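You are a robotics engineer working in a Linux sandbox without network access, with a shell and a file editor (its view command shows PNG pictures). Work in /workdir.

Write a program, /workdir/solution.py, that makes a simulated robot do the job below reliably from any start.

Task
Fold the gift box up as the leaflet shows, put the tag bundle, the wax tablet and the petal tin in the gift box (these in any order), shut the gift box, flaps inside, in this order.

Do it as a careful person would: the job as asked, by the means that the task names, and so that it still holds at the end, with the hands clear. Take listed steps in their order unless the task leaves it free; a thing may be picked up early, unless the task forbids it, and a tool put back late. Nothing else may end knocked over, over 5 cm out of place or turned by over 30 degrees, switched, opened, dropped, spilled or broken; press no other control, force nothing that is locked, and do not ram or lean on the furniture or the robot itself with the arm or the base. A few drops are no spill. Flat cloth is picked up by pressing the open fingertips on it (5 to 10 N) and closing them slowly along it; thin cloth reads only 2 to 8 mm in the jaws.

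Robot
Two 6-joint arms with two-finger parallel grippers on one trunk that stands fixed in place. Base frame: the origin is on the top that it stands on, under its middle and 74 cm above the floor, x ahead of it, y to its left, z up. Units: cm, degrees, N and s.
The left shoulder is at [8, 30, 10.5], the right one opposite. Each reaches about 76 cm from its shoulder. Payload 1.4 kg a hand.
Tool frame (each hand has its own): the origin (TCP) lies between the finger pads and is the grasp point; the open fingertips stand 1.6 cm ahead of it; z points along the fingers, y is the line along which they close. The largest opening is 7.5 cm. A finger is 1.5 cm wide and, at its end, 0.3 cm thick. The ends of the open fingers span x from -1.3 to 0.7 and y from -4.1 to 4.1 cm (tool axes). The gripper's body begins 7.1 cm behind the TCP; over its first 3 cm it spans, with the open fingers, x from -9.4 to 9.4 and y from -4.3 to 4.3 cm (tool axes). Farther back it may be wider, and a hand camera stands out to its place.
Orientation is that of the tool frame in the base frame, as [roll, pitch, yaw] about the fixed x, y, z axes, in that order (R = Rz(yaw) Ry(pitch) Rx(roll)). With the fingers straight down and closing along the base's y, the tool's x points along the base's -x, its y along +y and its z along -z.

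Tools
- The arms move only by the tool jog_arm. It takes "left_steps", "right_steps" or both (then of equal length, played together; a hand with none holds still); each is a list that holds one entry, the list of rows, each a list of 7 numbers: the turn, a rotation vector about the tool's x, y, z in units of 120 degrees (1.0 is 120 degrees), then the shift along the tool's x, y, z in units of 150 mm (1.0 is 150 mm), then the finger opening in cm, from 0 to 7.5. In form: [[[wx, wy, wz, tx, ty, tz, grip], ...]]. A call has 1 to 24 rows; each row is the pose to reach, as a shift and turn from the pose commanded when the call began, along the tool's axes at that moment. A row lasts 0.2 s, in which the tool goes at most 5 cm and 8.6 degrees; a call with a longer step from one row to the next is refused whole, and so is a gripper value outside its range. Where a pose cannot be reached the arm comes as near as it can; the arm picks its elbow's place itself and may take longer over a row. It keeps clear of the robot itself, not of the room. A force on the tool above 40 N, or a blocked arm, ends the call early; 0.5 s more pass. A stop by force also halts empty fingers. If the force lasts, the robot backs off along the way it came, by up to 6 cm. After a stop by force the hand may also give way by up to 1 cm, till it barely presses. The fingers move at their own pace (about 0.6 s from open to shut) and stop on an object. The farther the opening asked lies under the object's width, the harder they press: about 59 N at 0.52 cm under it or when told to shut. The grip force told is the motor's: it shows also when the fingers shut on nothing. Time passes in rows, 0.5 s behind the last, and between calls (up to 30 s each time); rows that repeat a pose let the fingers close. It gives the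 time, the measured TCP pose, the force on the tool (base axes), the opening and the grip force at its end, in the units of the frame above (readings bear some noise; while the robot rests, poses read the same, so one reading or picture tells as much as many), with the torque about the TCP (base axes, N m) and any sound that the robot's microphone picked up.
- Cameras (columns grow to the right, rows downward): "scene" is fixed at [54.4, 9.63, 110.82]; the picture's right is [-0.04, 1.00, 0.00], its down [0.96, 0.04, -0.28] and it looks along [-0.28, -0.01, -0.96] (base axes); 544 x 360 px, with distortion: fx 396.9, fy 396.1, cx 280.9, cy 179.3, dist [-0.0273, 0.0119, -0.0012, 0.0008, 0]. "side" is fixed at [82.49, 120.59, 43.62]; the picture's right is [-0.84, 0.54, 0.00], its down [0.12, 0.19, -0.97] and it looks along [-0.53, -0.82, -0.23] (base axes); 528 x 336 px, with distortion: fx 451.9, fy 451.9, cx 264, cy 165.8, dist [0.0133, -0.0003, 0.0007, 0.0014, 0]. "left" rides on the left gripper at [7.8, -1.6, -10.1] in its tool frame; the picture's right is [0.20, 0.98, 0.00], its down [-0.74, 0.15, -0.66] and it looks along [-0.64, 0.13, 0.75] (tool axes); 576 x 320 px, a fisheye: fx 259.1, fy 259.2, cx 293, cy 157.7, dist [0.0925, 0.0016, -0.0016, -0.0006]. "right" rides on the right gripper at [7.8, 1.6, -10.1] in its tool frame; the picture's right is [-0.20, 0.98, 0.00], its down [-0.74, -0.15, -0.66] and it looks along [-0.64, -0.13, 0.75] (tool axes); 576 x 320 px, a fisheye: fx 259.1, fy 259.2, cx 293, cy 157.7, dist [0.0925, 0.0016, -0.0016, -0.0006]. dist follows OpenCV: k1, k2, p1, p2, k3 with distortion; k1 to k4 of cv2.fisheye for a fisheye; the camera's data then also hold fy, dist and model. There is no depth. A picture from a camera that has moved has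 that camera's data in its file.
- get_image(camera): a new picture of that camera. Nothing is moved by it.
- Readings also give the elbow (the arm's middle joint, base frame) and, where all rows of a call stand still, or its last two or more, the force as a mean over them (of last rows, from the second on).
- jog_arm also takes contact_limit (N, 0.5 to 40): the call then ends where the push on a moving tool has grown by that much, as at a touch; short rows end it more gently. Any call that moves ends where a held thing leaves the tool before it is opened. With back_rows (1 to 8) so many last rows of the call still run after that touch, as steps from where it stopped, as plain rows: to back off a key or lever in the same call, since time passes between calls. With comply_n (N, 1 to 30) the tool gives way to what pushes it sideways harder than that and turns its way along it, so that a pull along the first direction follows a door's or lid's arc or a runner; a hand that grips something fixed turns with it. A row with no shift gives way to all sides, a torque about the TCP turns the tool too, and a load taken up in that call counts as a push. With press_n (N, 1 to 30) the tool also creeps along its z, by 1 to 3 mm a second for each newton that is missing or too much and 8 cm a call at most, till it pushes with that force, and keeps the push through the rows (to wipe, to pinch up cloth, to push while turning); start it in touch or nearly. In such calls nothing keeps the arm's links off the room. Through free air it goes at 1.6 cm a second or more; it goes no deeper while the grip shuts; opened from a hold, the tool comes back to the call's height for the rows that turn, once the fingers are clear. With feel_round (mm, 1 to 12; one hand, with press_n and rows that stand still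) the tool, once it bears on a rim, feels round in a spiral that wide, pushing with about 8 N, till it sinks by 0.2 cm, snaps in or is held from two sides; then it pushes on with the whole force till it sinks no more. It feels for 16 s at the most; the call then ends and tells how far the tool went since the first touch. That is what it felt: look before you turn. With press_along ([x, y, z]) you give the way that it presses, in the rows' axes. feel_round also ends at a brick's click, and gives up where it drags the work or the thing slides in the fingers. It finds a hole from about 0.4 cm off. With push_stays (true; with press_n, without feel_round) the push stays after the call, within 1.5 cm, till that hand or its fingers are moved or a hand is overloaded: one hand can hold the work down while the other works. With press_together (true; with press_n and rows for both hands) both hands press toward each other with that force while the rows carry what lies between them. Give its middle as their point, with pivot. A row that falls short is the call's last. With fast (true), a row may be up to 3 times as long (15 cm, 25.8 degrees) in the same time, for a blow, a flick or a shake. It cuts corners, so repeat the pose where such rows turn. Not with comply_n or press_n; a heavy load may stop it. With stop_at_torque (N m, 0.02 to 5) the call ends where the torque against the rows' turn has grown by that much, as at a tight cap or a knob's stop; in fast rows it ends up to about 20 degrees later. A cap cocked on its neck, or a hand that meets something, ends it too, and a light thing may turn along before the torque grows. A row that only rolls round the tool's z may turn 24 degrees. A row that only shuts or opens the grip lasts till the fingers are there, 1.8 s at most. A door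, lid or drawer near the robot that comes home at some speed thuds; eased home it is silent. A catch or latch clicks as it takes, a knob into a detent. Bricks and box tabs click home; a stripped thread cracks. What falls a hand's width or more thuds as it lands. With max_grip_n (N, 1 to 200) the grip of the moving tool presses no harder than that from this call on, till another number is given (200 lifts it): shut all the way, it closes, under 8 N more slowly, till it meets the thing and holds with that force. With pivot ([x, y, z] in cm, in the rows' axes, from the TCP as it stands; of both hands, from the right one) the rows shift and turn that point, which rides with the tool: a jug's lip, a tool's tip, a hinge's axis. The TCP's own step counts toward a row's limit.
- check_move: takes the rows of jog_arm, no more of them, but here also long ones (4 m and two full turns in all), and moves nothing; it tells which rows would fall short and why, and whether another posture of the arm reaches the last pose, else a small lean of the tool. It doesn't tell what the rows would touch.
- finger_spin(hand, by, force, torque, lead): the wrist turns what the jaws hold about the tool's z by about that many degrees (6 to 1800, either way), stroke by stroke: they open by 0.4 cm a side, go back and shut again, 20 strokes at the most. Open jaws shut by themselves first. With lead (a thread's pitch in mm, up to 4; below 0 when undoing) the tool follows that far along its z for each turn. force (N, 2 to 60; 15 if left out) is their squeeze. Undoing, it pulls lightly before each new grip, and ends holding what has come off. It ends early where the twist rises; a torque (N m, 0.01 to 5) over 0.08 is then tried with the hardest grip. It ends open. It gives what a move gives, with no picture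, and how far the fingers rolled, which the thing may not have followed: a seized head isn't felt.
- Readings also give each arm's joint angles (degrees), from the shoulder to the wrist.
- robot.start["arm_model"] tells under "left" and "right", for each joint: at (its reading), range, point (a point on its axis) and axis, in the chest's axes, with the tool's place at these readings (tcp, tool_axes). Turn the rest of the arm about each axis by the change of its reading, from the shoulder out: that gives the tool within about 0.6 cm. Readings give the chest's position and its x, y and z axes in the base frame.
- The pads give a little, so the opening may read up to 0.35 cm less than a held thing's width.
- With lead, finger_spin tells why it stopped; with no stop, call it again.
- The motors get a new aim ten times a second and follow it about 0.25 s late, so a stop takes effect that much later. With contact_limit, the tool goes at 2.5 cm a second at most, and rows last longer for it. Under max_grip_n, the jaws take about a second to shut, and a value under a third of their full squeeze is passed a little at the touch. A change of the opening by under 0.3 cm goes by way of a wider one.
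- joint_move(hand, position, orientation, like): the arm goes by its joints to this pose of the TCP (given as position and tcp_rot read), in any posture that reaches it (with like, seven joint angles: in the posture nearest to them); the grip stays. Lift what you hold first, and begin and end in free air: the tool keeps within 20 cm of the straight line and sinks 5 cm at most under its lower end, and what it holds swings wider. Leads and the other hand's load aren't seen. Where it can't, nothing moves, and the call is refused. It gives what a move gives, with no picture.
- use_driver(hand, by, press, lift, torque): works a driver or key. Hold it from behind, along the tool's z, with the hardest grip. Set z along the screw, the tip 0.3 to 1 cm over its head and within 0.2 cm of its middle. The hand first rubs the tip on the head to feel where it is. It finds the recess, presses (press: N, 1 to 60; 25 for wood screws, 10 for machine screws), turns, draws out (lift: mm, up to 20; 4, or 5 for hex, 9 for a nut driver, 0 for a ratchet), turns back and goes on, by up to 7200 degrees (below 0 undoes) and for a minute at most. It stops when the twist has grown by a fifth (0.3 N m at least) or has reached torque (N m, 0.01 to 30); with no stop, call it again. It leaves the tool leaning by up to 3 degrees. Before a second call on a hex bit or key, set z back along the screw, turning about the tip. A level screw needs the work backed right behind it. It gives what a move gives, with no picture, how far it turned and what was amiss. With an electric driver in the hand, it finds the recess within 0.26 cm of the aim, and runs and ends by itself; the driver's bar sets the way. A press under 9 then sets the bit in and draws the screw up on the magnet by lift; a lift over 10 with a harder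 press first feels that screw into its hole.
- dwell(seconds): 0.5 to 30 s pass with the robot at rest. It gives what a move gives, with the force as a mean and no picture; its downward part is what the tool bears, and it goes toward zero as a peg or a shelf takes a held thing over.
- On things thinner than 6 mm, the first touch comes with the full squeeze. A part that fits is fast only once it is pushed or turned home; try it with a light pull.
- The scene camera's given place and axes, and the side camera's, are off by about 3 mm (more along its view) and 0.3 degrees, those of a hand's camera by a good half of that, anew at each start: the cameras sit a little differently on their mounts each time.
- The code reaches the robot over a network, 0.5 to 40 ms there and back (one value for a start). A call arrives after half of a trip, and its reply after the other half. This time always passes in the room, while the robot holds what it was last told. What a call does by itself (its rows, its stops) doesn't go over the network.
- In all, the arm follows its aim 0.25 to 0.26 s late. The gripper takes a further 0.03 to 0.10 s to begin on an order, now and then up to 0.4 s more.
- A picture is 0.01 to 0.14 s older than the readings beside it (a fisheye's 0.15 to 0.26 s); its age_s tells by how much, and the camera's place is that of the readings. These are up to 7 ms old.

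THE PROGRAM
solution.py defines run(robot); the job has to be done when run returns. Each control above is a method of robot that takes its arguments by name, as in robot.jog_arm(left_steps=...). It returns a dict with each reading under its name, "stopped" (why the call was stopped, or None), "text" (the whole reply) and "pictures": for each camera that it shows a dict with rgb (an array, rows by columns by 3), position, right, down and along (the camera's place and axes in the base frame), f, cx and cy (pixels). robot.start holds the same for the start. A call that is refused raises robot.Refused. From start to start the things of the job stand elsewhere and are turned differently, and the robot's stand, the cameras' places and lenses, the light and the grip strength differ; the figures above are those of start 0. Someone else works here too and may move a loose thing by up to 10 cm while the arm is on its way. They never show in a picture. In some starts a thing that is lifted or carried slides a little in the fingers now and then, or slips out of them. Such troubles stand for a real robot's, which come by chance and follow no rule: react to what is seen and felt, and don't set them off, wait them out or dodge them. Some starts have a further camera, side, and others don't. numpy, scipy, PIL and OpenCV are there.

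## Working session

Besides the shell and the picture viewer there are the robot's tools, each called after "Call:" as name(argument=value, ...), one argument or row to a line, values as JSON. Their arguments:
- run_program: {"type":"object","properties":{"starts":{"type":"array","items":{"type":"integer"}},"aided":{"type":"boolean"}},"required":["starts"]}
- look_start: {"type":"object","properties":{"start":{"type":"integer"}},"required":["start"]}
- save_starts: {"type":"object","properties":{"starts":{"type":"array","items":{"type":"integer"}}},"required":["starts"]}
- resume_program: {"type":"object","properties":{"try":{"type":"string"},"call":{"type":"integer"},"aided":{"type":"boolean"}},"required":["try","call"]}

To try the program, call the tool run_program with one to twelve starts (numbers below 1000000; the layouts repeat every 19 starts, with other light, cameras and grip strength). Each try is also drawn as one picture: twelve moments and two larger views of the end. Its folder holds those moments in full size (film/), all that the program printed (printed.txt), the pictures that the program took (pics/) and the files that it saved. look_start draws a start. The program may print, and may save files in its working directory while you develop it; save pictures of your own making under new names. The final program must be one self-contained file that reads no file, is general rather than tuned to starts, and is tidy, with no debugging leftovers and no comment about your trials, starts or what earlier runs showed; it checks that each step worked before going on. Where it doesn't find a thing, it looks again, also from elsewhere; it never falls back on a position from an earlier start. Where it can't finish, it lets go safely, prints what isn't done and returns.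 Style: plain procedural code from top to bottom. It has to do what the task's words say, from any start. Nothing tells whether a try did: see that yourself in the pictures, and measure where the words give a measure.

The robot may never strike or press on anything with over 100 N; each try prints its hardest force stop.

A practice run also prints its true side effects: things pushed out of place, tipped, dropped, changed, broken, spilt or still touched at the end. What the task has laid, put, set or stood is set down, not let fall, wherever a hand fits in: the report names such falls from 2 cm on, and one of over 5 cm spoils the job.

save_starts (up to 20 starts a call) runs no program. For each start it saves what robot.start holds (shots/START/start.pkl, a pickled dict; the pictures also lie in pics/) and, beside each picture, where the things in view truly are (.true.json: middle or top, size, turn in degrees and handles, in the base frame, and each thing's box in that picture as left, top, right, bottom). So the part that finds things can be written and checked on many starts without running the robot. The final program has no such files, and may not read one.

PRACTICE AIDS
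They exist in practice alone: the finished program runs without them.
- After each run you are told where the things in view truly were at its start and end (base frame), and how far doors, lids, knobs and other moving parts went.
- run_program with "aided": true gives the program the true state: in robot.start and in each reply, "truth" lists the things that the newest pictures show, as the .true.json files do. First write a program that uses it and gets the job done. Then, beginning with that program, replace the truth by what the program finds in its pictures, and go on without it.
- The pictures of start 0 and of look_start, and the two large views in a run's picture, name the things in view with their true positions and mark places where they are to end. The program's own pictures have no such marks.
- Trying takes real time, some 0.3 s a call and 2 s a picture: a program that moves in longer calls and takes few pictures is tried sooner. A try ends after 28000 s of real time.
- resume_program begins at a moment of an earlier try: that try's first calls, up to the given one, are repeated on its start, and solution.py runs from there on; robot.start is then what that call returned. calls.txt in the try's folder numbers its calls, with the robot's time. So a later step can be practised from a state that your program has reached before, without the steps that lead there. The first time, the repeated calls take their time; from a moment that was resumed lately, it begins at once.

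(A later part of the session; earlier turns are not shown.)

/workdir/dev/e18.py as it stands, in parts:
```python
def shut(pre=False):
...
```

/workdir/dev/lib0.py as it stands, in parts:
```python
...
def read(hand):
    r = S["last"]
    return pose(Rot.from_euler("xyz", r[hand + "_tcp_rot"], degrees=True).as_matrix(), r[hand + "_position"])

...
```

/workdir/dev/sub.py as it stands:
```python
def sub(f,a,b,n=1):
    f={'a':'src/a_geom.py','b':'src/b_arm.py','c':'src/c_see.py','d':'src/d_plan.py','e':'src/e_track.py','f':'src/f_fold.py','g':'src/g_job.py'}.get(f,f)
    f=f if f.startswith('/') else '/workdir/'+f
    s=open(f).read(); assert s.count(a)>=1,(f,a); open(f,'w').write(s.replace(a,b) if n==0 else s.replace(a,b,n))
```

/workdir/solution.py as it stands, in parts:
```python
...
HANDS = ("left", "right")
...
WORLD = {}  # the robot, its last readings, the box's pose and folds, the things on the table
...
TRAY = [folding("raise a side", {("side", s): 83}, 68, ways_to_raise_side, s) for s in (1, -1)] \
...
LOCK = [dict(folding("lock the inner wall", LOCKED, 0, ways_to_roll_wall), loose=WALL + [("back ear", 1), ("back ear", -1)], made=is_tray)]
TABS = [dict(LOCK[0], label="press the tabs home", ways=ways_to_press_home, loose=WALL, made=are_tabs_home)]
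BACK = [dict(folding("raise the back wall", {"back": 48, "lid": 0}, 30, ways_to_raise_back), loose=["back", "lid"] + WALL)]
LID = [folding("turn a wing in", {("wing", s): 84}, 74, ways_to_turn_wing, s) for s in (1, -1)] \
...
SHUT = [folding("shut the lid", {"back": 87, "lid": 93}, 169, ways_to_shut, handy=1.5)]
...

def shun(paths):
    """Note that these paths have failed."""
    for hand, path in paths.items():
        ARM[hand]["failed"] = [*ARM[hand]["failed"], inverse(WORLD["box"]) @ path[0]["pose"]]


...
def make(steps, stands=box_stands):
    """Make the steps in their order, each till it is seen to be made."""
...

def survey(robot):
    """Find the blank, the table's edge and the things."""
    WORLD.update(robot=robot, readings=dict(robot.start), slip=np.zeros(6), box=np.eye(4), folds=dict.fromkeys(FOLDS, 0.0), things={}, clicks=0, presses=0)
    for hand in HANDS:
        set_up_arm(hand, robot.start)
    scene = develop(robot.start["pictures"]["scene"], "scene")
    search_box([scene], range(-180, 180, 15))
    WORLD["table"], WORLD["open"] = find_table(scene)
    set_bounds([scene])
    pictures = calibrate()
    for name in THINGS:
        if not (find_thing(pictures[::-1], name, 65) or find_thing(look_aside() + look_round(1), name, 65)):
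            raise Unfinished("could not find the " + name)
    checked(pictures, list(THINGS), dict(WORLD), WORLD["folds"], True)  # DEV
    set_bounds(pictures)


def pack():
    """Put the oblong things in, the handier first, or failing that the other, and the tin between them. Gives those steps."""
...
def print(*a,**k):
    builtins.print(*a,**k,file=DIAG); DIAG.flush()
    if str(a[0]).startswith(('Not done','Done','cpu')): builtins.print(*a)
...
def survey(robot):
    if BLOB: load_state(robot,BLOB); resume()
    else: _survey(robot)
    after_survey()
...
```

Call:
resume_program(
  try="076_start102",
  call=323,
  aided=true,
)

```text
start 102: the program ran to its end; ended at 2044 s after 278 calls; force stops 0; side effects: none; picture: runs/077_start102/film.png
truly, at the start (base frame, cm): gift box middle [20.1, -8.2, 0.2], turned 94.0 degrees; tag bundle middle [2.4, -47.6, 0.8], turned 89.0 degrees; gift box inside top [19.9, -8.2, 0.3], turned 94.0 degrees; wax tablet middle [18.2, -39.2, 0.8], turned -31.0 degrees; petal tin middle [16.9, 18.8, 0.9], turned 73.0 degrees; gift box left front ear middle [29.5, -18.8, 0.2], turned to -0.0 degrees (shut 90.0, open 0.0); gift box left side middle [20.8, -19.4, 0.2], turned to 0.0 degrees (shut 90.0, open 0.0); gift box inner wall middle [33.4, -7.2, 0.2], turned to -0.0 degrees (shut 90.0, open 0.0); gift box wall top middle [30.9, -7.4, 0.2], turned to -0.0 degrees (shut 90.0, open 0.0); gift box front wall middle [28.5, -7.6, 0.2], turned to -0.0 degrees (shut 90.0, open 0.0); gift box right front ear middle [27.9, 3.7, 0.2], turned to -0.0 degrees (shut 90.0, open 0.0); gift box left back ear middle [12.5, -20.0, 0.2], turned to 0.0 degrees (shut 90.0, open 0.0); gift box right side middle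 [19.3, 3.1, 0.2], turned to 0.0 degrees (shut 90.0, open 0.0); gift box back wall middle [11.7, -8.7, 0.2], turned to -0.0 degrees (shut 90.0, open 0.0); gift box left lid wing middle [4.2, -19.6, 0.2], turned to 0.0 degrees (shut 90.0, open 0.0); gift box right back ear middle [10.9, 2.5, 0.2], turned to 0.0 degrees (shut 90.0, open 0.0)
truly, at the end (base frame, cm): gift box middle [22.0, -13.4, 0.2], turned -14.0 degrees; tag bundle middle [27.4, -14.8, 1.1], turned 165.0 degrees; gift box inside top [22.0, -13.3, 0.3], turned -14.0 degrees; wax tablet middle [16.2, -11.9, 1.1], turned -16.0 degrees; gift box right front ear middle [26.8, -20.7, 2.3], turned to 89.5 degrees (shut 90.0, open 0.0); gift box right side middle [30.9, -15.6, 2.3], turned to 89.6 degrees (shut 90.0, open 0.0); gift box right lid wing middle [30.6, -15.0, 2.8], turned to 87.5 degrees (shut 90.0, open 0.0); gift box wall top middle [20.6, -19.2, 4.5], turned to 86.5 degrees (shut 90.0, open 0.0); gift box front wall middle [20.5, -19.5, 2.3], turned to 89.3 degrees (shut 90.0, open 0.0); gift box lid flap middle [20.8, -18.4, 2.5], turned to 85.6 degrees (shut 90.0, open 0.0); gift box inner wall middle [20.7, -18.8, 2.4], turned to 92.5 degrees (shut 90.0, open 0.0); gift box right back ear middle [29.9, -9.2, 2.3], turned to 89.3 degrees (shut 90.0, open 0.0); gift box lid middle [22.1, -12.7, 4.3], turned to 93.9 degrees (shut 90.0, open 0.0); gift box back wall middle [23.5, -7.2, 2.3], turned to 87.1 degrees (shut 90.0, open 0.0); gift box left front ear middle [14.3, -17.7, 2.3], turned to 89.5 degrees (shut 90.0, open 0.0); gift box left lid wing middle [13.6, -10.9, 2.8], turned to 87.5 degrees (shut 90.0, open 0.0)
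truly, parts that move: gift box left front ear turns from 90 (shut) to 0 (open) degrees: -0 at the start, -8 to 139.9 on the way, 89.5 at the end; gift box left side turns from 90 (shut) to 0 (open) degrees: 0 at the start, 0 to 138.2 on the way, 89.6 at the end; gift box inner wall turns from 90 (shut) to 0 (open) degrees: -0 at the start, -1.2 to 109.8 on the way, 92.5 at the end; gift box wall top turns from 90 (shut) to 0 (open) degrees: -0 at the start, -0 to 98.5 on the way, 86.5 at the end; gift box front wall turns from 90 (shut) to 0 (open) degrees: -0 at the start, -0.3 to 92.4 on the way, 89.3 at the end; gift box right front ear turns from 90 (shut) to 0 (open) degrees: -0 at the start, -22 to 139.8 on the way, 89.5 at the end; gift box left back ear turns from 90 (shut) to 0 (open) degrees: 0 at the start, -8 to 140.9 on the way, 89.3 at the end; gift box right side turns from 90 (shut) to 0 (open) degrees: 0 at the start, 0 to 143.8 on the way, 89.6 at the end
Done: the gift box is folded, packed and shut.
cpu 172 calls 278 time 2044
```

```bash
cd /workdir; for s in 0 3 7 11; do grep -o "Done.*\|Not done.*\|RESULT.*\|Error.*" /tmp/dry/$s.txt; done; grep -n "see\|after\|PLAN\|FAILED\|short\|stop" runs/077_start102/diag.txt | cut -c1-170 | grep -v "see  " | head -70
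```

```text
Done: the gift box is folded, packed and shut.
RESULT 0 82s 346
Done: the gift box is folded, packed and shut.
RESULT 3 163s 374
Done: the gift box is folded, packed and shut.
RESULT 7 93s 371
Done: the gift box is folded, packed and shut.
RESULT 11 116s 363
1:PLAN press the tabs home 1.22 | l az-90 dip66 cam180 | r az85 dip75 cam-175 | gap 3.4
8:[340] see FW,WT,IW 0.97 FW=89 WT=87 IW=92 sll(-0.1 -0.1 0.6) slr(0.0 -0.1 0.0) ERR box(0.20 -0.01 0.1)
9:[340] after press the tabs home: box(-0.2 0.0 -0.1) FE+=90 FE-=90 BE+=81 BE-=83 S+=89 S-=89 FW=89 WT=90 IW=89
10:PLAN raise the back wall 1.66 | l az-90 dip75 cam90 joints 1.0 | r az-3 dip67 cam173 joints 1.2 | gap 17.7
18:[353] see BW,LID,FW,WT,IW 0.98 BW=42 LID=3 FW=89 WT=87 IW=92 sll(-0.1 0.0 0.1) ERR box(0.00 -0.08 -0.1) WT 87/82 IW 92/97
19:[353] after raise the back wall: FE+=90 FE-=90 BE+=85 BE-=85 S+=89 S-=89 FW=89 WT=82 IW=97
20:PLAN press the tabs home 1.19 | l az-90 dip66 cam180 | r az83 dip75 cam-177 | gap 3.7
27:[370] see FW,WT,IW 0.97 FW=89 WT=87 IW=92 sll(-0.0 -0.0 0.6) slr(-0.0 0.0 0.0) ERR box(0.17 -0.04 0.3)
28:[370] after press the tabs home: box(-0.2 0.0 -0.3) FE+=90 FE-=90 BE+=85 BE-=85 S+=89 S-=89 FW=89 WT=91 IW=88
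29:PLAN turn a wing in inf
36:PLAN move the box within reach 0.76 | r az90 dip60 cam-90 | l az-0 dip72 cam167 joints 1.2 | gap 20.5
43:[381] see box,FW,WT,IW 0.99 FW=89 WT=87 IW=92 slr(0.0 -0.1 -0.0) ERR box(-0.10 0.08 0.1)
44:[381] after move the box within reach: FE+=90 FE-=90 BE+=85 S+=89 S-=89 FW=89 WT=88 IW=91
45:PLAN turn a wing in 2.17 | l az-21 dip47 cam-115 joints 1.0 palm 0.3 fingers 0.6 | r az-174 dip62 cam6 | gap 6.1
53:[401] see W+ 0.90 W+=88 sll(-0.0 -0.1 0.2) slr(-0.1 0.0 0.1) ERR box(0.09 0.14 0.3)
54:[401] after turn a wing in: box(-0.1 -0.1 -0.3) FE+=90 FE-=90 BE+=85 S+=89 S-=89 FW=89 WT=88 IW=91 FLAP=-1 W+=86
55:PLAN turn a wing in 1.60 | l az29 dip47 cam119 palm 0.4 fingers 1.3 | r az136 dip75 cam-90 | gap 7.4
63:[422] see W- 0.97 W-=88 sll(-0.2 -0.1 0.0) slr(0.0 0.0 -0.1) ERR box(0.07 0.18 0.3)
64:[422] after turn a wing in: box(-0.1 -0.2 -0.3) FE+=90 FE-=90 BE+=85 S+=89 FW=89 WT=88 IW=91 LID=-2 FLAP=-1 W+=86 W-=85
65:PLAN turn the flap in 4.49 | l az66 dip39 cam-66 joints 0.6 palm 0.2 fingers 0.8 | r az-145 dip62 cam-14 | gap 2.7
69:PLAN move the box within reach 0.55 | r az90 dip90 cam-90 | l az95 dip72 cam-98 joints 1.2 | gap 31.7
76:[433] see box,FW,WT,IW 0.98 FW=89 WT=87 IW=92 slr(-0.1 -0.1 0.1) ERR box(-0.06 0.08 0.3)
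77:[433] after move the box within reach: FE+=90 FE-=90 BE+=85 S+=89 FW=89 WT=87 IW=92 BW=44 LID=-2 FLAP=-1 W+=86
78:PLAN turn the flap in 2.40 | l az66 dip39 cam-66 joints 1.1 palm 1.4 fingers 1.1 | r az-170 dip62 cam-39 | gap 3.3
86:[452] see FLAP 0.95 FLAP=73 sll(0.1 0.1 -0.1) slr(-0.1 0.0 -0.0) ERR box(0.03 0.25 0.2)
87:[452] after turn the flap in: box(-0.0 -0.3 -0.2) FE+=90 FE-=90 BE+=84 S+=89 FW=89 WT=87 IW=92 BW=38 FLAP=74 W+=86
88:PLAN press the tabs home 0.54 | r az-90 dip90 cam0 | l az109 dip72 cam-84 joints 1.2 | gap 29.7
95:[463] see FW,WT,IW 0.97 FW=89 WT=87 IW=92 slr(0.0 0.1 -0.1) ERR box(0.06 0.24 0.1)
96:[463] after press the tabs home: box(-0.1 -0.2 -0.1) FE+=90 FE-=90 BE+=84 S+=89 FW=89 WT=88 IW=91 BW=37 FLAP=74 W+=86
97:PLAN put the wax tablet in 1.44 | r az159 dip90 cam-21 itself 1.4 fingers 1.5 | l az109 dip72 cam-84 joints 1.2 | gap 22.3
98:[466] see wax 0.96 slr(-0.1 0.1 0.1) ERR box(0.09 0.18 0.4) wax(-0.0 -0.1 1)
105:[476] see wax 0.93 slr(-0.1 -0.0 -0.1) ERR box(0.12 0.11 -0.1) wax(0.3 -0.2 2)
106:[476] after put the wax tablet in: FE+=90 FE-=90 BE+=84 S+=89 FW=89 WT=88 IW=91 BW=37 FLAP=74 W+=86
107:PLAN put the tag bundle in inf
108:PLAN get the tag bundle into the open 1.21 | r az3 dip80 cam137 | l az109 dip72 cam-83 joints 1.2 | gap 41.7
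109:[480] see tag 0.96 slr(0.0 0.0 0.0) ERR box(0.09 0.15 0.1) tag(-0.1 0.4 1)
113:[488] see tag 0.96 slr(0.0 0.0 0.0) ERR box(0.06 0.16 0.1) tag(-0.1 -0.1 2)
114:[488] after get the tag bundle into the open: box(-0.1 -0.2 -0.1) FE+=90 FE-=90 BE+=84 S+=89 FW=89 WT=88 IW=91 BW=37 FLAP=74 W+=86
115:PLAN put the tag bundle in 1.08 | r az105 dip90 cam-75 fingers 1.5 | l az109 dip72 cam-84 joints 1.2 | gap 23.9
116:[491] see tag 0.96 slr(-0.3 0.1 0.1) ERR box(0.13 0.04 -0.2) tag(-0.6 -0.1 0)
123:[501] see tag 0.97 slr(-0.0 0.0 0.1) ERR box(0.08 0.07 -0.3) tag(-0.2 0.3 0)
124:[501] after put the tag bundle in: FE+=90 FE-=90 BE+=84 S+=89 FW=89 WT=88 IW=91 BW=37 FLAP=74 W+=86
125:PLAN make room for the tin 0.50 | r az180 dip90 cam0 | l az109 dip72 cam-83 joints 1.2 | gap 23.1
126:[504] see tag,wax 0.94 slr(-0.0 0.0 0.0) ERR box(0.10 0.22 0.1) tag(-0.4 0.4 0) wax(0.3 -0.3 -0)
133:[513] see tag,wax 0.87 slr(-0.3 0.1 0.2) ERR box(0.13 0.18 0.0) tag(-0.5 0.4 -1) wax(0.2 -0.4 -0)
134:[513] after make room for the tin: box(-0.1 -0.2 -0.0) FE+=90 FE-=90 BE+=84 S+=89 FW=89 WT=88 IW=91 BW=37 FLAP=74 W+=86
135:PLAN put the petal tin in 3.94 | l az120 dip75 cam-60 joints 0.5 itself 1.4 | r az105 dip67 cam-79 joints 1.2 | gap 5.8
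136:PLAN get the petal tin into the open 0.87 | l az120 dip90 cam-60 | r az105 dip67 cam-79 joints 1.2 | gap 36.9
137:[516] see pet 0.91 sll(0.1 0.1 0.0) ERR box(0.09 0.02 -0.2) pet(-0.4 0.2 0)
138:PLAN   anew inf
139:PLAN get the petal tin into the open 0.75 | l az86 dip90 cam-94 | r az106 dip67 cam-79 joints 1.2 | gap 32.6
140:[520] see pet 0.89 sll(-0.0 0.0 0.0) ERR box(0.16 0.07 -0.6) pet(-0.4 0.2 -9)
147:[529] see pet 0.91 sll(0.2 0.2 0.2) ERR box(0.14 0.08 -0.5) pet(-0.2 0.0 4)
148:[529] after get the petal tin into the open: box(-0.1 -0.1 0.5) FE+=90 FE-=90 BE+=84 S+=89 FW=89 WT=88 IW=91 FLAP=74 W+=86 W-=85
149:PLAN put the petal tin in 3.33 | l az91 dip75 cam-89 joints 1.3 | r az106 dip67 cam-79 joints 1.2 | gap 5.8
155:PLAN move the box within reach 0.57 | r az90 dip90 cam-90 | l az110 dip72 cam-83 joints 1.2 | gap 35.4
162:[540] see box,FW,WT,IW 0.91 FW=89 WT=87 IW=92 slr(0.0 -0.0 -0.0) ERR box(-0.06 0.12 0.3) tag(-0.7 0.3 -0)
163:[540] after move the box within reach: FE+=90 FE-=90 BE+=84 S+=89 FW=89 WT=86 IW=92 BW=37 FLAP=74 W+=86
164:PLAN put the petal tin in 3.51 | l az83 dip75 cam-97 joints 1.2 | r az105 dip67 cam-79 joints 1.2 | gap 5.9
165:[543] see pet 0.87 sll(0.2 -0.1 0.0) ERR box(0.06 0.07 -0.2) pet(-0.2 0.2 2)
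172:[553] see pet 0.87 sll(-0.2 -0.2 -0.5) ERR box(0.01 0.24 -0.5) tag(-0.6 0.4 -0) pet(-0.7 -0.2 12)
173:[553] after put the petal tin in: box(-0.0 -0.2 0.5) FE+=90 FE-=90 BE+=84 S+=89 FW=89 WT=86 IW=92 FLAP=74 W+=86 W-=85
174:PLAN shut the lid 0.64 | l az0 dip38 cam-90 | r az180 dip68 cam-90 | gap 2.9
195:[580] see LID,FLAP 0.95 LID=82 FLAP=62 moved(1.3 0.5 -0.7) slr(-0.1 0.1 0.1) sll(-0.0 -0.0 0.1) ERR box(-0.21 0.01 -0.5) FLAP 62/91 BE- 82/89 BE+ 82/89 tag(-0.8 0.2 -
206:[593] see LID,FLAP 0.98 LID=94 FLAP=88 slr(-0.1 0.2 0.2) sll(0.1 0.1 0.3) ERR box(0.07 -0.04 -0.8) BE- 83/90 BE+ 84/90
209:[601] see BW,LID 0.90 BW=79 LID=98 sll(-0.2 0.3 -0.2) slr(-0.2 0.0 0.1) ERR box(0.18 -0.04 -0.4) BE+ 84/89 BW 79/87
210:[601] after shut the lid: box(-0.2 0.0 0.4) FE+=90 FE-=90 BE+=89 S+=90 FW=89 WT=86 IW=92 BW=87 LID=94 FLAP=86 W+=88 W-=88
```

```bash
cd /workdir; head -30 src/a_geom.py; grep -n "DEV" src/[a-m]_*.py | cut -c1-120; grep -n "Refused" src/*.py; python3 -m pyflakes --version; cat src/b_arm.py | sed -n 150,279p
```

```text
import functools
import itertools
import re

import cv2
import numpy as np
from scipy.spatial import cKDTree
from scipy.spatial.distance import cdist
from scipy.spatial.transform import Rotation

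HANDS = ("left", "right")
SIDE = {"left": 1, "right": -1}
OTHER = {"left": "right", "right": "left"}
NEAR = {1: "left", -1: "right"}
UP = np.array([0.0, 0.0, 1.0])

WORLD = {}  # the robot, its last readings, the box's pose and folds, the things on the table
ARM = {}    # for each hand: its geometry, its calibration and what it was last told


class Unfinished(Exception):
    """What keeps the job from being done."""


# ---------------------------------------------------------------- geometry

def unit(v):
    v = np.asarray(v, float)
    return v / np.linalg.norm(v)

src/b_arm.py:259:        tell("  %d" % last, *paths)  # DEV
src/d_plan.py:251:    if best[0] > 4: print("   reach", hand, "%.1f" % best[0])  # DEV
src/d_plan.py:261:        print("   resync", hand, miss)  # DEV
src/e_track.py:157:        if share < 0.85: print("   share", "%.2f" % share)  # DEV
src/e_track.py:175:    expected = dict(WORLD)  # DEV
src/e_track.py:179:    checked(pictures, loose, expected, other, seen)  # DEV
src/g_job.py:192:    if costs: print("   rehearse", goal[:2, 3], "%.0f" % yaw_of(goal), np.round(ahead, 1), np.round(cos
src/g_job.py:312:        show(step["label"], cost, paths)  # DEV
src/g_job.py:321:            if true_cost > cost + 0.7: show("  anew", true_cost, true_paths)  # DEV
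src/g_job.py:339:        print("   FAILED")  # DEV
src/g_job.py:347:    tell("after " + step["label"], full=True)  # DEV
src/g_job.py:387:        print("cal", len(pictures), np.array([outline_share([picture]) for picture in pictures]), ARM["
src/g_job.py:409:    checked(pictures, list(THINGS), dict(WORLD), WORLD["folds"], True)  # DEV
src/b_arm.py:180:        except WORLD["robot"].Refused:
    """How far the fingertips go for a radian of each joint."""
    T, points, axes = chain(hand, q)
    return np.cross(axes, apply(T, TIP)[..., None, :] - points)


def lag_for(hand, qs, pushes):
    """How far the soft joints must be told beyond their places for the fingertips to push like that, or as hard as they can."""
    lags = (levers(hand, qs) * np.asarray(pushes)[:, None]).sum(2) / 100 / STIFFNESS
    return lags / np.maximum(1, np.abs(lags[:, 1:4].sum(1, keepdims=True)) / MOST_LAG)


def halted():
    """Note that a move has failed, so that the next begins where the arms are."""
    for hand in HANDS:
        ARM[hand].update(aim=read_joints(hand), lead=np.zeros(6), push=np.zeros(3))
    return False


def send(poses, grips, **options):
    """Tell both arms their poses and openings, row by row.
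    Card that springs from the jaws stops a call, and so may a joint that sticks; the rest is then sent again."""
    reasons = "left the tool|was blocked;"
    while len(grips[0]):
        poses, along = fill_in([[ARM[hand]["told"], *own] for hand, own in zip(HANDS, poses)], 4.5, 7.5)
        grips, steps, done = np.clip(grips, 0, WIDE)[:, np.ceil(along - 1.001).astype(int)], {}, 24
        for hand, own, grip in zip(HANDS, poses, grips):
            moves = between(ARM[hand]["told"], own[:done])
            steps[hand + "_steps"] = [np.c_[moves[:, 3:] / 120, moves[:, :3] / 15, grip[:done]].tolist()]
        try:
            reply = note(WORLD["robot"].jog_arm(**steps, **options))
        except WORLD["robot"].Refused:
            return halted()
        short = re.search(r"(\w+) hand out of reach.*?row (\d+)", reply["text"])
        for hand, own in zip(HANDS, poses):
            last = own[:int(short[2]) if short else done][-1]
            held_up = short and short[1] == hand and not ARM[hand]["push"].any()
            ARM[hand]["told"] = read_pose(hand) if reply["stopped"] or held_up else last
        if reply["stopped"] or short:
            passing = re.search(r"in row (\d+).*(%s)" % reasons, reply["text"])
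            if not passing or "leant on" in reply["text"]:
                return halted()
            done, reasons = int(passing[1]) - 1, "left the tool"
        poses, grips = [own[done:] for own in poses], grips[:, done:]
    return True


def play(rows, **options):
    """Run rows of joint angles, openings and pushes. Each joint is led by its friction and by the lag that gives the push."""
    count = len(next(iter(rows.values()))[0])
    poses, grips = ({hand: [ARM[hand][key]] * count for hand in HANDS} for key in ("told", "grip"))
    for hand, (qs, grips[hand], pushes) in rows.items():
        leads = [ARM[hand]["lead"]]
        for change in np.diff(qs, axis=0, prepend=[read_joints(hand)]):
            leads.append(np.clip(leads[-1] + 6 * change, -FRICTION, FRICTION))
        poses[hand] = chain(hand, qs + leads[1:] + lag_for(hand, qs, pushes) + DRAG * np.diff(qs, axis=0, append=qs[-1:]))[0]
        ARM[hand].update(aim=qs[-1], lead=leads[-1], push=pushes[-1], grip=grips[hand][-1])
    return send(list(poses.values()), list(grips.values()), **options)


def stop(T, grip, push=(0, 0, 0), step=2.0, **more):
    """A point of a hand's path: its pose, its opening, the force it exerts, and the cm a row on the way there."""
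    return {"pose": T, "grip": grip, "push": np.array(push, float), "step": step, **more}


def here(hand):
    return stop(aimed(hand), ARM[hand]["grip"], ARM[hand]["push"])


def follow(paths, rest=0, **options):
    """Move hands together in straight lines through the stops of their paths."""
    poses, grips, pushes, steps = (np.array([[point[key] for point in [here(hand)] + path] for hand, path in paths.items()])
                                   for key in ("pose", "grip", "push", "step"))
    ramps = np.maximum(1, np.linalg.norm(np.diff(pushes, axis=1), axis=2).max(0) / 5)
    poses, along = fill_in(poses, steps[:, 1:], 5, ramps)
    keep, marks, rows = np.minimum(np.arange(len(along) + rest), len(along) - 1), np.arange(grips.shape[1]), {}
    for k, hand in enumerate(paths):
        qs = joints_for(hand, poses[k][keep])
        if room(hand, qs).min() < 0:
            return False
        rows[hand] = (qs, np.interp(along[keep], marks, grips[k]),
                      np.array([np.interp(along[keep], marks, part) for part in pushes[k].T]).T)
    return play(rows, **options)


def missing_push(hand, axes):
    """The force that would bring the fingertips from where they are to where they should be, along those axes."""
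    arms = levers(hand, ARM[hand]["aim"]) * axes
    softness = arms.T @ (arms / STIFFNESS[:, None]) * np.radians(0.01) + 0.08 * np.eye(3)
    return np.linalg.solve(softness, (apply(aimed(hand), TIP) - apply(where(hand), TIP)) * axes)


def holds(hand, width):
    return width[0] < WORLD["readings"][hand + "_width"] < width[1]


def work(paths, **options):
    """Run paths side by side. A stop of the first may ask to `rest` some rows, `wait` some seconds, `insist` with up to so many N,
    begin a stroke only `unless` so many clicks were heard, or check the `width` that the jaws hold. False if cut short or that check fails."""
    worker, first = next(iter(paths)), 0
    extra = {hand: np.zeros(3) for hand in paths}
    for last, point in enumerate(paths[worker], 1):
        if WORLD["clicks"] >= point.get("unless", np.inf) and not ARM[worker]["push"].any():
            first = last
        if first == last or last < len(paths[worker]) and not {"rest", "insist"} & set(point):
            continue
        most = point.get("insist", 0)
        extra = {hand: more * most / max(np.max(most), np.linalg.norm(more), 1) for hand, more in extra.items()}
        parts = {hand: [dict(each, push=each["push"] + extra[hand]) for each in paths[hand][first:last]] for hand in paths}
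        done = follow(parts, point.get("rest", 0), **options)
        tell("  %d" % last, *paths)  # DEV
        if not done or not holds(worker, point.get("width", (-9, 99))):
            return False
        if "wait" in point:
            note(WORLD["robot"].dwell(seconds=point["wait"]))
        extra = {hand: more + missing_push(hand, np.sign(most)) for hand, more in extra.items()}
        first = last
    return True


def swing(hand, way, grip, rest=1):
    """Move a hand by its joints through the postures of `way`."""
    way = np.array([ARM[hand]["aim"], *way])
    fine = np.vstack([np.linspace(a, b, 9) for a, b in zip(way, way[1:])])
    poses = chain(hand, fine)[0]
    gaps = between(poses[:-1], poses[1:])
    rows = np.r_[0, np.cumsum(np.maximum(np.linalg.norm(gaps[:, :3], axis=1) / 3, np.linalg.norm(gaps[:, 3:], axis=1) / 5.5))]
    count = int(rows[-1]) + 1
    times = np.r_[0.4, np.arange(1, count), count - 0.4, [count] * (rest + 1)] * rows[-1] / count
    qs = np.array([np.interp(times, rows, joint) for joint in fine.T]).T
    return play({hand: (qs, np.full(len(qs), float(grip)), np.zeros((len(qs), 3)))})
python3.13: No module named pyflakes
```

```bash
cd /workdir; python3 - <<'E'
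exec(open('/workdir/dev/sub.py').read())
sub('a','import functools\n','''"""Fold the gift box up, pack it and shut it.

The box is a model of hinged panels whose pose and fold angles are fitted to the cameras' pictures, and so are the three things.
Each step is planned for both arms from that model, carried out, and looked at; it is repeated till it is seen to be made.
Where a step is out of the arms' reach, the box is first moved to a better place."""

import functools
''')
sub('g','''    try:
        survey(robot)
        for steps in (TRAY + LOCK, LOCK + TABS + BACK, LOCK + TABS + LID):
            make(steps)
            WORLD["presses"] = 0
        make(LOCK + pack() + LID + SHUT)
        print("Done: the gift box is folded, packed and shut.")
    except Unfinished as reason:
        print("Not done: %s." % reason)''','''    undone = "folding the gift box up, putting the things in and shutting it"
    try:
        survey(robot)
        for steps in (TRAY + LOCK, LOCK + TABS + BACK, LOCK + TABS + LID):
            make(steps)
            WORLD["presses"] = 0
        undone = "putting the things in the gift box and shutting it"
        packed = pack()
        undone = "shutting the gift box on the three things"
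        make(LOCK + packed + LID + SHUT)
        print("Done: the gift box is folded, packed and shut.")
    except Unfinished as reason:
        print("Not done: %s (%s)." % (undone, reason))''')
sub('g','''    shun(paths)
    if step["made"]():
        for hand in HANDS:''','''    print("%4.0f s  %s: %s" % (WORLD["readings"]["time"], step["label"], "carried out" if performed else "cut short"))
    shun(paths)
    if step["made"]():
        for hand in HANDS:''')
E
cat > dev/final.sh <<'E'
#!/bin/bash
cd /workdir; cat src/[a-m]_*.py | grep -v '# DEV$' > solution.py; python3 - <<'P'
import ast,builtins,re,symtable
src=open('/workdir/solution.py').read(); tree=ast.parse(src)
top=symtable.symtable(src,'s','exec'); G={s.get_name() for s in top.get_symbols() if s.is_assigned() or s.is_imported() or s.is_namespace()}
def walk(t):
    for s in t.get_symbols():
        if s.is_global() and s.is_referenced() and s.get_name() not in G and not hasattr(builtins,s.get_name()): print('UNDEFINED',t.get_name(),s.get_name())
    for c in t.get_children(): walk(c)
walk(top)
loads={n.id for n in ast.walk(tree) if isinstance(n,ast.Name) and isinstance(n.ctx,ast.Load)}
print('unused globals',sorted(G-loads-{'run','genexpr','lambda'}))
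for f in ast.walk(tree):
    if isinstance(f,ast.FunctionDef):
        st={n.id for n in ast.walk(f) if isinstance(n,ast.Name) and isinstance(n.ctx,ast.Store)}|{a.arg for a in f.args.args}
        ld={n.id for n in ast.walk(f) if isinstance(n,ast.Name) and isinstance(n.ctx,ast.Load)}
        if st-ld-{'_'}: print('unused local',f.name,st-ld-{'_'})
names=[n.name for n in tree.body if isinstance(n,ast.FunctionDef)]
print('dups',{n for n in names if names.count(n)>1},'lines',src.count('\n'),'longest',max(map(len,src.split('\n'))), re.findall(r'truth|open\(|pickle|DEV',src))
P
E
chmod +x dev/final.sh; dev/final.sh; grep -n -A6 "^def note" src/[a-m]_*.py; grep -n -A8 "^def look(" src/*.py; sed -n 243,264p src/d_plan.py; sed -n 135,181p src/e_track.py
```

```text
unused globals []
dups set() lines 2051 longest 158 []
src/b_arm.py:133:def note(reply):
src/b_arm.py-134-    WORLD["readings"].update(reply)
src/b_arm.py-135-    WORLD["clicks"] += str(reply.get("heard")).count("click")
src/b_arm.py-136-    return reply
src/b_arm.py-137-
src/b_arm.py-138-
src/b_arm.py-139-def fill_in(paths, step, spin, least=1):
src/c_see.py:171:def look(camera):
src/c_see.py-172-    return develop(note(WORLD["robot"].get_image(camera=camera))["pictures"][camera], camera)
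src/c_see.py-173-
src/c_see.py-174-
src/c_see.py-175-def expected_edges(picture):
src/c_see.py-176-    """The rim points that should show in a picture, as a step from the card to the background or as a brown cut between green on both sides.
src/c_see.py-177-    For each: its number, pixel and normal, the length it stands for, and how far along the normal to find green twice, no green, and the edge."""
src/c_see.py-178-    camera, (poses, points) = picture["pose"], box_rim()
src/c_see.py-179-    pixels = project(picture, points)
    allowances = [max(0, 0.1 - min(ends)) for ends in zip(leeway(first[None]), leeway(last[None]))]
    raised = [[joints_for(hand, shifted(height * UP) @ true_pose(hand, q)) for q in (first, last)] for height in (5, 10, 16)]
    ways = [[first, last]] + [[first, *way, last] for a, b in raised for way in ([a], [b], [a, b], [a, ARM[hand]["home"], b])]
    best = (np.inf, None)
    for count, way in enumerate(itertools.chain(ways, detours(first, last, lambda way: cost_of(way) < 5))):
        best = min(best, (cost_of(way, best[0]), way), key=lambda option: option[0])
        if best[0] < min(1.5 + count / 16, IMPOSSIBLE):
            break
    if best[0] > 4: print("   reach", hand, "%.1f" % best[0])  # DEV
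    if best[0] > limit:
        return False
    if not swing(hand, best[1][1:], goal["grip"]):
        qs, q = postures_along(best[1]), read_joints(hand)
        ARM[hand]["stuck"] = np.vstack([ARM[hand]["stuck"], q])
        swing(hand, qs[max(0, cdist([q], qs).argmin() - 1)::-1], goal["grip"])
        return False
    miss = between(chain(hand, last)[0], read_pose(hand))
    if np.linalg.norm(miss[:3]) > 0.8 or np.linalg.norm(miss[3:]) > 2:
        print("   resync", hand, miss)  # DEV
        ARM[hand]["told"] = ARM[hand]["told"] @ nudge(miss)
        return follow({hand: [goal]}, rest=1)
    return True
def is_inside(name):
    x, y, _ = apply(inverse(WORLD["box"]), WORLD["things"][name][:3, 3])
    return abs(x) < FRONT and abs(y) < FLANK


def move_box(box):
    """Note that the box, and what is in it, now stands there."""
    change = box @ inverse(WORLD["box"])
    WORLD["things"] = {name: change @ T if is_inside(name) else T for name, T in WORLD["things"].items()}
    WORLD["box"] = box


def find_box(pictures, loose, other):
    """Find the box as it is expected; failing that, elsewhere, then with the other folds, then folded anyhow."""
    box, folds, bent = WORLD["box"], WORLD["folds"], [name for name in loose if name in FOLDS]
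    best = (0.66, box, folds)
    for turns, start, names, enough in (((-40, -20, 0, 20, 40) * ("box" in loose), folds, bent, 0.85), (range(-80, 81, 20), folds, bent, 0.8),
                                        (range(-80, 81, 20), other, bent, 0.7), (range(-80, 81, 20), other, FOLDS, 0.7)):
        WORLD.update(box=box, folds=start)
        if turns:
            search_box(pictures, turns)
        share = track_box(pictures, names, other)
        if share < 0.85: print("   share", "%.2f" % share)  # DEV
        if share > best[0] + 0.04:
            best = (share, WORLD["box"], WORLD["folds"])
        if best[0] > enough:
            break
    if best[1] is not WORLD["box"]:
        WORLD.update(box=best[1], folds=best[2])
        track_box(pictures, [], other)
    WORLD.update(box=box, folds=best[2])
    move_box(best[1])
    if is_tray():
        WORLD["folds"] = {**WORLD["folds"], **LOCKED}
    return best[0] > 0.7


def observe(pictures, loose, other):
    """Update the box and the things from pictures, the scene's last. `loose` names what may have changed,
    and `other` the folds that the box may have instead of the expected ones. False if any of it isn't made out."""
    expected = dict(WORLD)  # DEV
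    seen = find_box(pictures, loose, other)
    found = [name for name in THINGS if (name in loose or not is_inside(name)) and find_thing(pictures[(name in loose) - 1:], name, 13)]
    seen = all([name in found or find_thing(pictures[::-1], name, 65) for name in loose if name in THINGS]) and seen
    checked(pictures, loose, expected, other, seen)  # DEV
    return seen
```

Call:
run_program(
  starts=[110,111,112,113,114,115,116,117,118,119,120,121],
)

```text
start 110: the program ran to its end; ended at 1726 s after 607 calls; force stops 0; side effects: none; picture: runs/078_start110/film.png
truly, at the start (base frame, cm): gift box middle [21.9, 13.4, 0.2], turned 89.0 degrees; tag bundle middle [21.4, -16.5, 0.8], turned 172.0 degrees; gift box inside top [21.7, 13.4, 0.3], turned 89.0 degrees; wax tablet middle [12.3, -13.4, 0.8], turned 111.0 degrees; petal tin middle [10.9, 45.0, 0.9], turned -37.0 degrees; gift box right front ear middle [30.8, 24.5, 0.2], turned to -0.0 degrees (shut 90.0, open 0.0); gift box inner wall middle [35.2, 13.1, 0.2], turned to -0.0 degrees (shut 90.0, open 0.0); gift box wall top middle [32.8, 13.1, 0.2], turned to -0.0 degrees (shut 90.0, open 0.0); gift box right side middle [22.1, 24.7, 0.2], turned to 0.0 degrees (shut 90.0, open 0.0); gift box front wall middle [30.3, 13.2, 0.2], turned to -0.0 degrees (shut 90.0, open 0.0); gift box right back ear middle [13.8, 24.9, 0.2], turned to 0.0 degrees (shut 90.0, open 0.0); gift box left front ear middle [30.2, 1.9, 0.2], turned to -0.0 degrees (shut 90.0, open 0.0); gift box back wall middle [13.4, 13.6, 0.2], turned to -0.0 degrees (shut 90.0, open 0.0); gift box left side middle [21.6, 2.1, 0.2], turned to 0.0 degrees (shut 90.0, open 0.0); gift box right lid wing middle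 [5.5, 24.0, 0.2], turned to 0.0 degrees (shut 90.0, open 0.0); gift box lid middle [5.5, 13.8, 0.2], turned to -0.0 degrees (shut 90.0, open 0.0)
truly, at the end (base frame, cm): gift box middle [22.7, -4.9, 0.2], turned 11.0 degrees; tag bundle middle [28.0, -3.7, 1.1], turned -167.0 degrees; gift box inside top [22.7, -4.7, 0.3], turned 11.0 degrees; wax tablet middle [16.7, -5.0, 1.1], turned -171.0 degrees; petal tin middle [23.3, -3.5, 1.9], turned -110.0 degrees; gift box right front ear middle [30.2, -9.5, 2.3], turned to 89.5 degrees (shut 90.0, open 0.0); gift box wall top middle [23.8, -10.7, 4.5], turned to 88.4 degrees (shut 90.0, open 0.0); gift box front wall middle [23.9, -11.0, 2.3], turned to 89.3 degrees (shut 90.0, open 0.0); gift box inner wall middle [23.8, -10.3, 2.4], turned to 90.6 degrees (shut 90.0, open 0.0); gift box lid flap middle [23.7, -9.9, 2.1], turned to 83.6 degrees (shut 90.0, open 0.0); gift box right side middle [31.7, -3.2, 2.3], turned to 89.8 degrees (shut 90.0, open 0.0); gift box right lid wing middle [31.3, -2.7, 2.5], turned to 87.5 degrees (shut 90.0, open 0.0); gift box left front ear middle [17.5, -11.9, 2.3], turned to 89.5 degrees (shut 90.0, open 0.0); gift box lid middle [22.6, -4.2, 4.1], turned to 95.9 degrees (shut 90.0, open 0.0); gift box right back ear middle [28.2, 2.2, 2.3], turned to 89.3 degrees (shut 90.0, open 0.0); gift box back wall middle [21.6, 1.4, 2.3], turned to 87.3 degrees (shut 90.0, open 0.0)
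truly, parts that move: gift box right front ear turns from 90 (shut) to 0 (open) degrees: -0 at the start, -15 to 140.3 on the way, 89.5 at the end; gift box inner wall turns from 90 (shut) to 0 (open) degrees: -0 at the start, -1.8 to 112 on the way, 90.6 at the end; gift box wall top turns from 90 (shut) to 0 (open) degrees: -0 at the start, -0 to 98.5 on the way, 88.4 at the end; gift box right side turns from 90 (shut) to 0 (open) degrees: 0 at the start, 0 to 141.5 on the way, 89.8 at the end; gift box front wall turns from 90 (shut) to 0 (open) degrees: -0 at the start, -0.2 to 92.5 on the way, 89.3 at the end; gift box right back ear turns from 90 (shut) to 0 (open) degrees: 0 at the start, -15 to 140.2 on the way, 89.3 at the end; gift box left front ear turns from 90 (shut) to 0 (open) degrees: -0 at the start, -17.1 to 139.7 on the way, 89.5 at the end; gift box back wall turns from 90 (shut) to 0 (open) degrees: -0 at the start, -2.6 to 90.7 on the way, 87.3 at the end
 142 s  move the box within reach: carried out
 211 s  raise a side: carried out
 265 s  move the box within reach: carried out
 335 s  raise a side: carried out
 395 s  turn an ear in: carried out
 473 s  turn an ear in: carried out
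 537 s  turn an ear in: carried out
 619 s  turn an ear in: carried out
 678 s  raise the front wall: carried out
 746 s  crease the front wall's top: carried out
 819 s  lock the inner wall: carried out
 866 s  press the tabs home: carried out
 933 s  raise the back wall: carried out
 977 s  press the tabs home: carried out
1028 s  move the box within reach: carried out
1108 s  move the box within reach: carried out
1190 s  turn a wing in: carried out
1265 s  turn a wing in: carried out
1306 s  move the tag bundle aside: carried out
1336 s  move the box within reach: carried out
1388 s  turn the flap in: carried out
1405 s  press the tabs home: carried out
1434 s  put the tag bundle in: carried out
1458 s  put the wax tablet in: carried out
1478 s  make room for the tin: carried out
1502 s  get the petal tin into the open: cut short
1525 s  move the box within reach: carried out
1606 s  get the petal tin into the open: carried out
1634 s  put the petal tin in: carried out
1726 s  shut the lid: carried out
Done: the gift box is folded, packed and shut.

start 111: the program ran to its end; ended at 1498 s after 524 calls; force stops 0; side effects: none; picture: runs/078_start111/film.png
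truly, at the start (base frame, cm): gift box middle [20.4, -13.6, 0.2], turned 107.0 degrees; tag bundle middle [17.2, -37.6, 0.8], turned 130.0 degrees; gift box inside top [20.3, -13.6, 0.3], turned 107.0 degrees; wax tablet middle [21.1, -48.4, 0.8], turned -99.0 degrees; petal tin middle [14.6, 11.0, 0.9], turned -158.0 degrees; gift box left front ear middle [32.0, -21.8, 0.2], turned to -0.0 degrees (shut 90.0, open 0.0); gift box left side middle [23.8, -24.4, 0.2], turned to 0.0 degrees (shut 90.0, open 0.0); gift box inner wall middle [33.2, -9.6, 0.2], turned to -0.0 degrees (shut 90.0, open 0.0); gift box wall top middle [30.9, -10.3, 0.2], turned to -0.0 degrees (shut 90.0, open 0.0); gift box front wall middle [28.5, -11.1, 0.2], turned to -0.0 degrees (shut 90.0, open 0.0); gift box left back ear middle [15.8, -26.8, 0.2], turned to 0.0 degrees (shut 90.0, open 0.0); gift box back wall middle [12.4, -16.1, 0.2], turned to -0.0 degrees (shut 90.0, open 0.0); gift box left lid wing middle [7.6, -28.3, 0.2], turned to 0.0 degrees (shut 90.0, open 0.0); gift box right front ear middle [25.3, -0.2, 0.2], turned to -0.0 degrees (shut 90.0, open 0.0); gift box right side middle [17.1, -2.8, 0.2], turned to 0.0 degrees (shut 90.0, open 0.0); gift box lid middle [4.8, -18.4, 0.2], turned to -0.0 degrees (shut 90.0, open 0.0)
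truly, at the end (base frame, cm): gift box middle [22.1, -13.1, 0.2], turned -13.0 degrees; tag bundle middle [27.4, -14.2, 1.1], turned 167.0 degrees; gift box inside top [22.1, -12.9, 0.3], turned -13.0 degrees; wax tablet middle [16.2, -11.6, 1.1], turned -11.0 degrees; petal tin middle [22.0, -12.4, 1.2], turned -27.0 degrees; gift box right front ear middle [27.0, -20.3, 2.3], turned to 89.5 degrees (shut 90.0, open 0.0); gift box right lid wing middle [30.7, -14.6, 3.0], turned to 87.5 degrees (shut 90.0, open 0.0); gift box right side middle [31.0, -15.1, 2.3], turned to 89.7 degrees (shut 90.0, open 0.0); gift box wall top middle [20.7, -18.9, 4.5], turned to 88.7 degrees (shut 90.0, open 0.0); gift box lid flap middle [20.9, -18.1, 3.0], turned to 87.3 degrees (shut 90.0, open 0.0); gift box front wall middle [20.7, -19.2, 2.3], turned to 89.3 degrees (shut 90.0, open 0.0); gift box inner wall middle [20.8, -18.5, 2.4], turned to 90.4 degrees (shut 90.0, open 0.0); gift box right back ear middle [29.9, -8.8, 2.3], turned to 89.3 degrees (shut 90.0, open 0.0); gift box lid middle [22.2, -12.4, 4.6], turned to 92.0 degrees (shut 90.0, open 0.0); gift box back wall middle [23.5, -6.8, 2.3], turned to 86.9 degrees (shut 90.0, open 0.0); gift box left front ear middle [14.4, -17.4, 2.3], turned to 89.5 degrees (shut 90.0, open 0.0)
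truly, parts that move: gift box left front ear turns from 90 (shut) to 0 (open) degrees: -0 at the start, -9.2 to 140.2 on the way, 89.5 at the end; gift box left side turns from 90 (shut) to 0 (open) degrees: 0 at the start, 0 to 138.8 on the way, 89.7 at the end; gift box inner wall turns from 90 (shut) to 0 (open) degrees: -0 at the start, -1.1 to 111.1 on the way, 90.4 at the end; gift box wall top turns from 90 (shut) to 0 (open) degrees: -0 at the start, -0 to 99.2 on the way, 88.7 at the end; gift box front wall turns from 90 (shut) to 0 (open) degrees: -0 at the start, -0.2 to 91.8 on the way, 89.3 at the end; gift box left back ear turns from 90 (shut) to 0 (open) degrees: 0 at the start, -9.2 to 139.9 on the way, 89.3 at the end; gift box back wall turns from 90 (shut) to 0 (open) degrees: -0 at the start, -3.1 to 90.7 on the way, 86.9 at the end; gift box left lid wing turns from 90 (shut) to 0 (open) degrees: 0 at the start, 0 to 142.3 on the way, 87.5 at the end
 139 s  move the petal tin aside: carried out
 173 s  move the box within reach: carried out
 219 s  move the box within reach: carried out
 287 s  raise a side: carried out
 358 s  raise a side: carried out
 416 s  turn an ear in: carried out
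 490 s  turn an ear in: carried out
 556 s  turn an ear in: carried out
 639 s  turn an ear in: carried out
 698 s  raise the front wall: carried out
 769 s  crease the front wall's top: carried out
 832 s  lock the inner wall: carried out
 877 s  press the tabs home: carried out
 944 s  raise the back wall: carried out
 984 s  press the tabs home: carried out
1034 s  move the box within reach: carried out
1115 s  turn a wing in: carried out
1193 s  turn a wing in: carried out
1218 s  move the box within reach: carried out
1274 s  turn the flap in: carried out
1295 s  press the tabs home: carried out
1330 s  put the wax tablet in: carried out
1356 s  put the tag bundle in: carried out
1376 s  make room for the tin: carried out
1419 s  put the petal tin in: carried out
1498 s  shut the lid: carried out
Done: the gift box is folded, packed and shut.

start 112: the program ran to its end; ended at 1640 s after 584 calls; force stops 1, the hardest at 40 N; side effects: none; picture: runs/078_start112/film.png
truly, at the start (base frame, cm): gift box middle [13.5, -12.8, 0.2], turned 101.0 degrees; tag bundle middle [19.1, -42.6, 0.8], turned 123.0 degrees; gift box inside top [13.4, -12.8, 0.3], turned 101.0 degrees; wax tablet middle [14.7, -55.7, 0.8], turned -156.0 degrees; petal tin middle [16.6, 12.3, 0.9], turned -17.0 degrees; gift box left front ear middle [24.2, -22.2, 0.2], turned to -0.0 degrees (shut 90.0, open 0.0); gift box inner wall middle [26.6, -10.2, 0.2], turned to 0.0 degrees (shut 90.0, open 0.0); gift box wall top middle [24.2, -10.7, 0.2], turned to -0.0 degrees (shut 90.0, open 0.0); gift box left side middle [15.7, -23.9, 0.2], turned to 0.0 degrees (shut 90.0, open 0.0); gift box front wall middle [21.8, -11.1, 0.2], turned to -0.0 degrees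 (shut 90.0, open 0.0); gift box left back ear middle [7.5, -25.5, 0.2], turned to 0.0 degrees (shut 90.0, open 0.0); gift box right front ear middle [19.8, 0.0, 0.2], turned to -0.0 degrees (shut 90.0, open 0.0); gift box back wall middle [5.3, -14.4, 0.2], turned to -0.0 degrees (shut 90.0, open 0.0); gift box right side middle [11.3, -1.7, 0.2], turned to 0.0 degrees (shut 90.0, open 0.0); gift box left lid wing middle [-0.8, -26.1, 0.2], turned to 0.0 degrees (shut 90.0, open 0.0)
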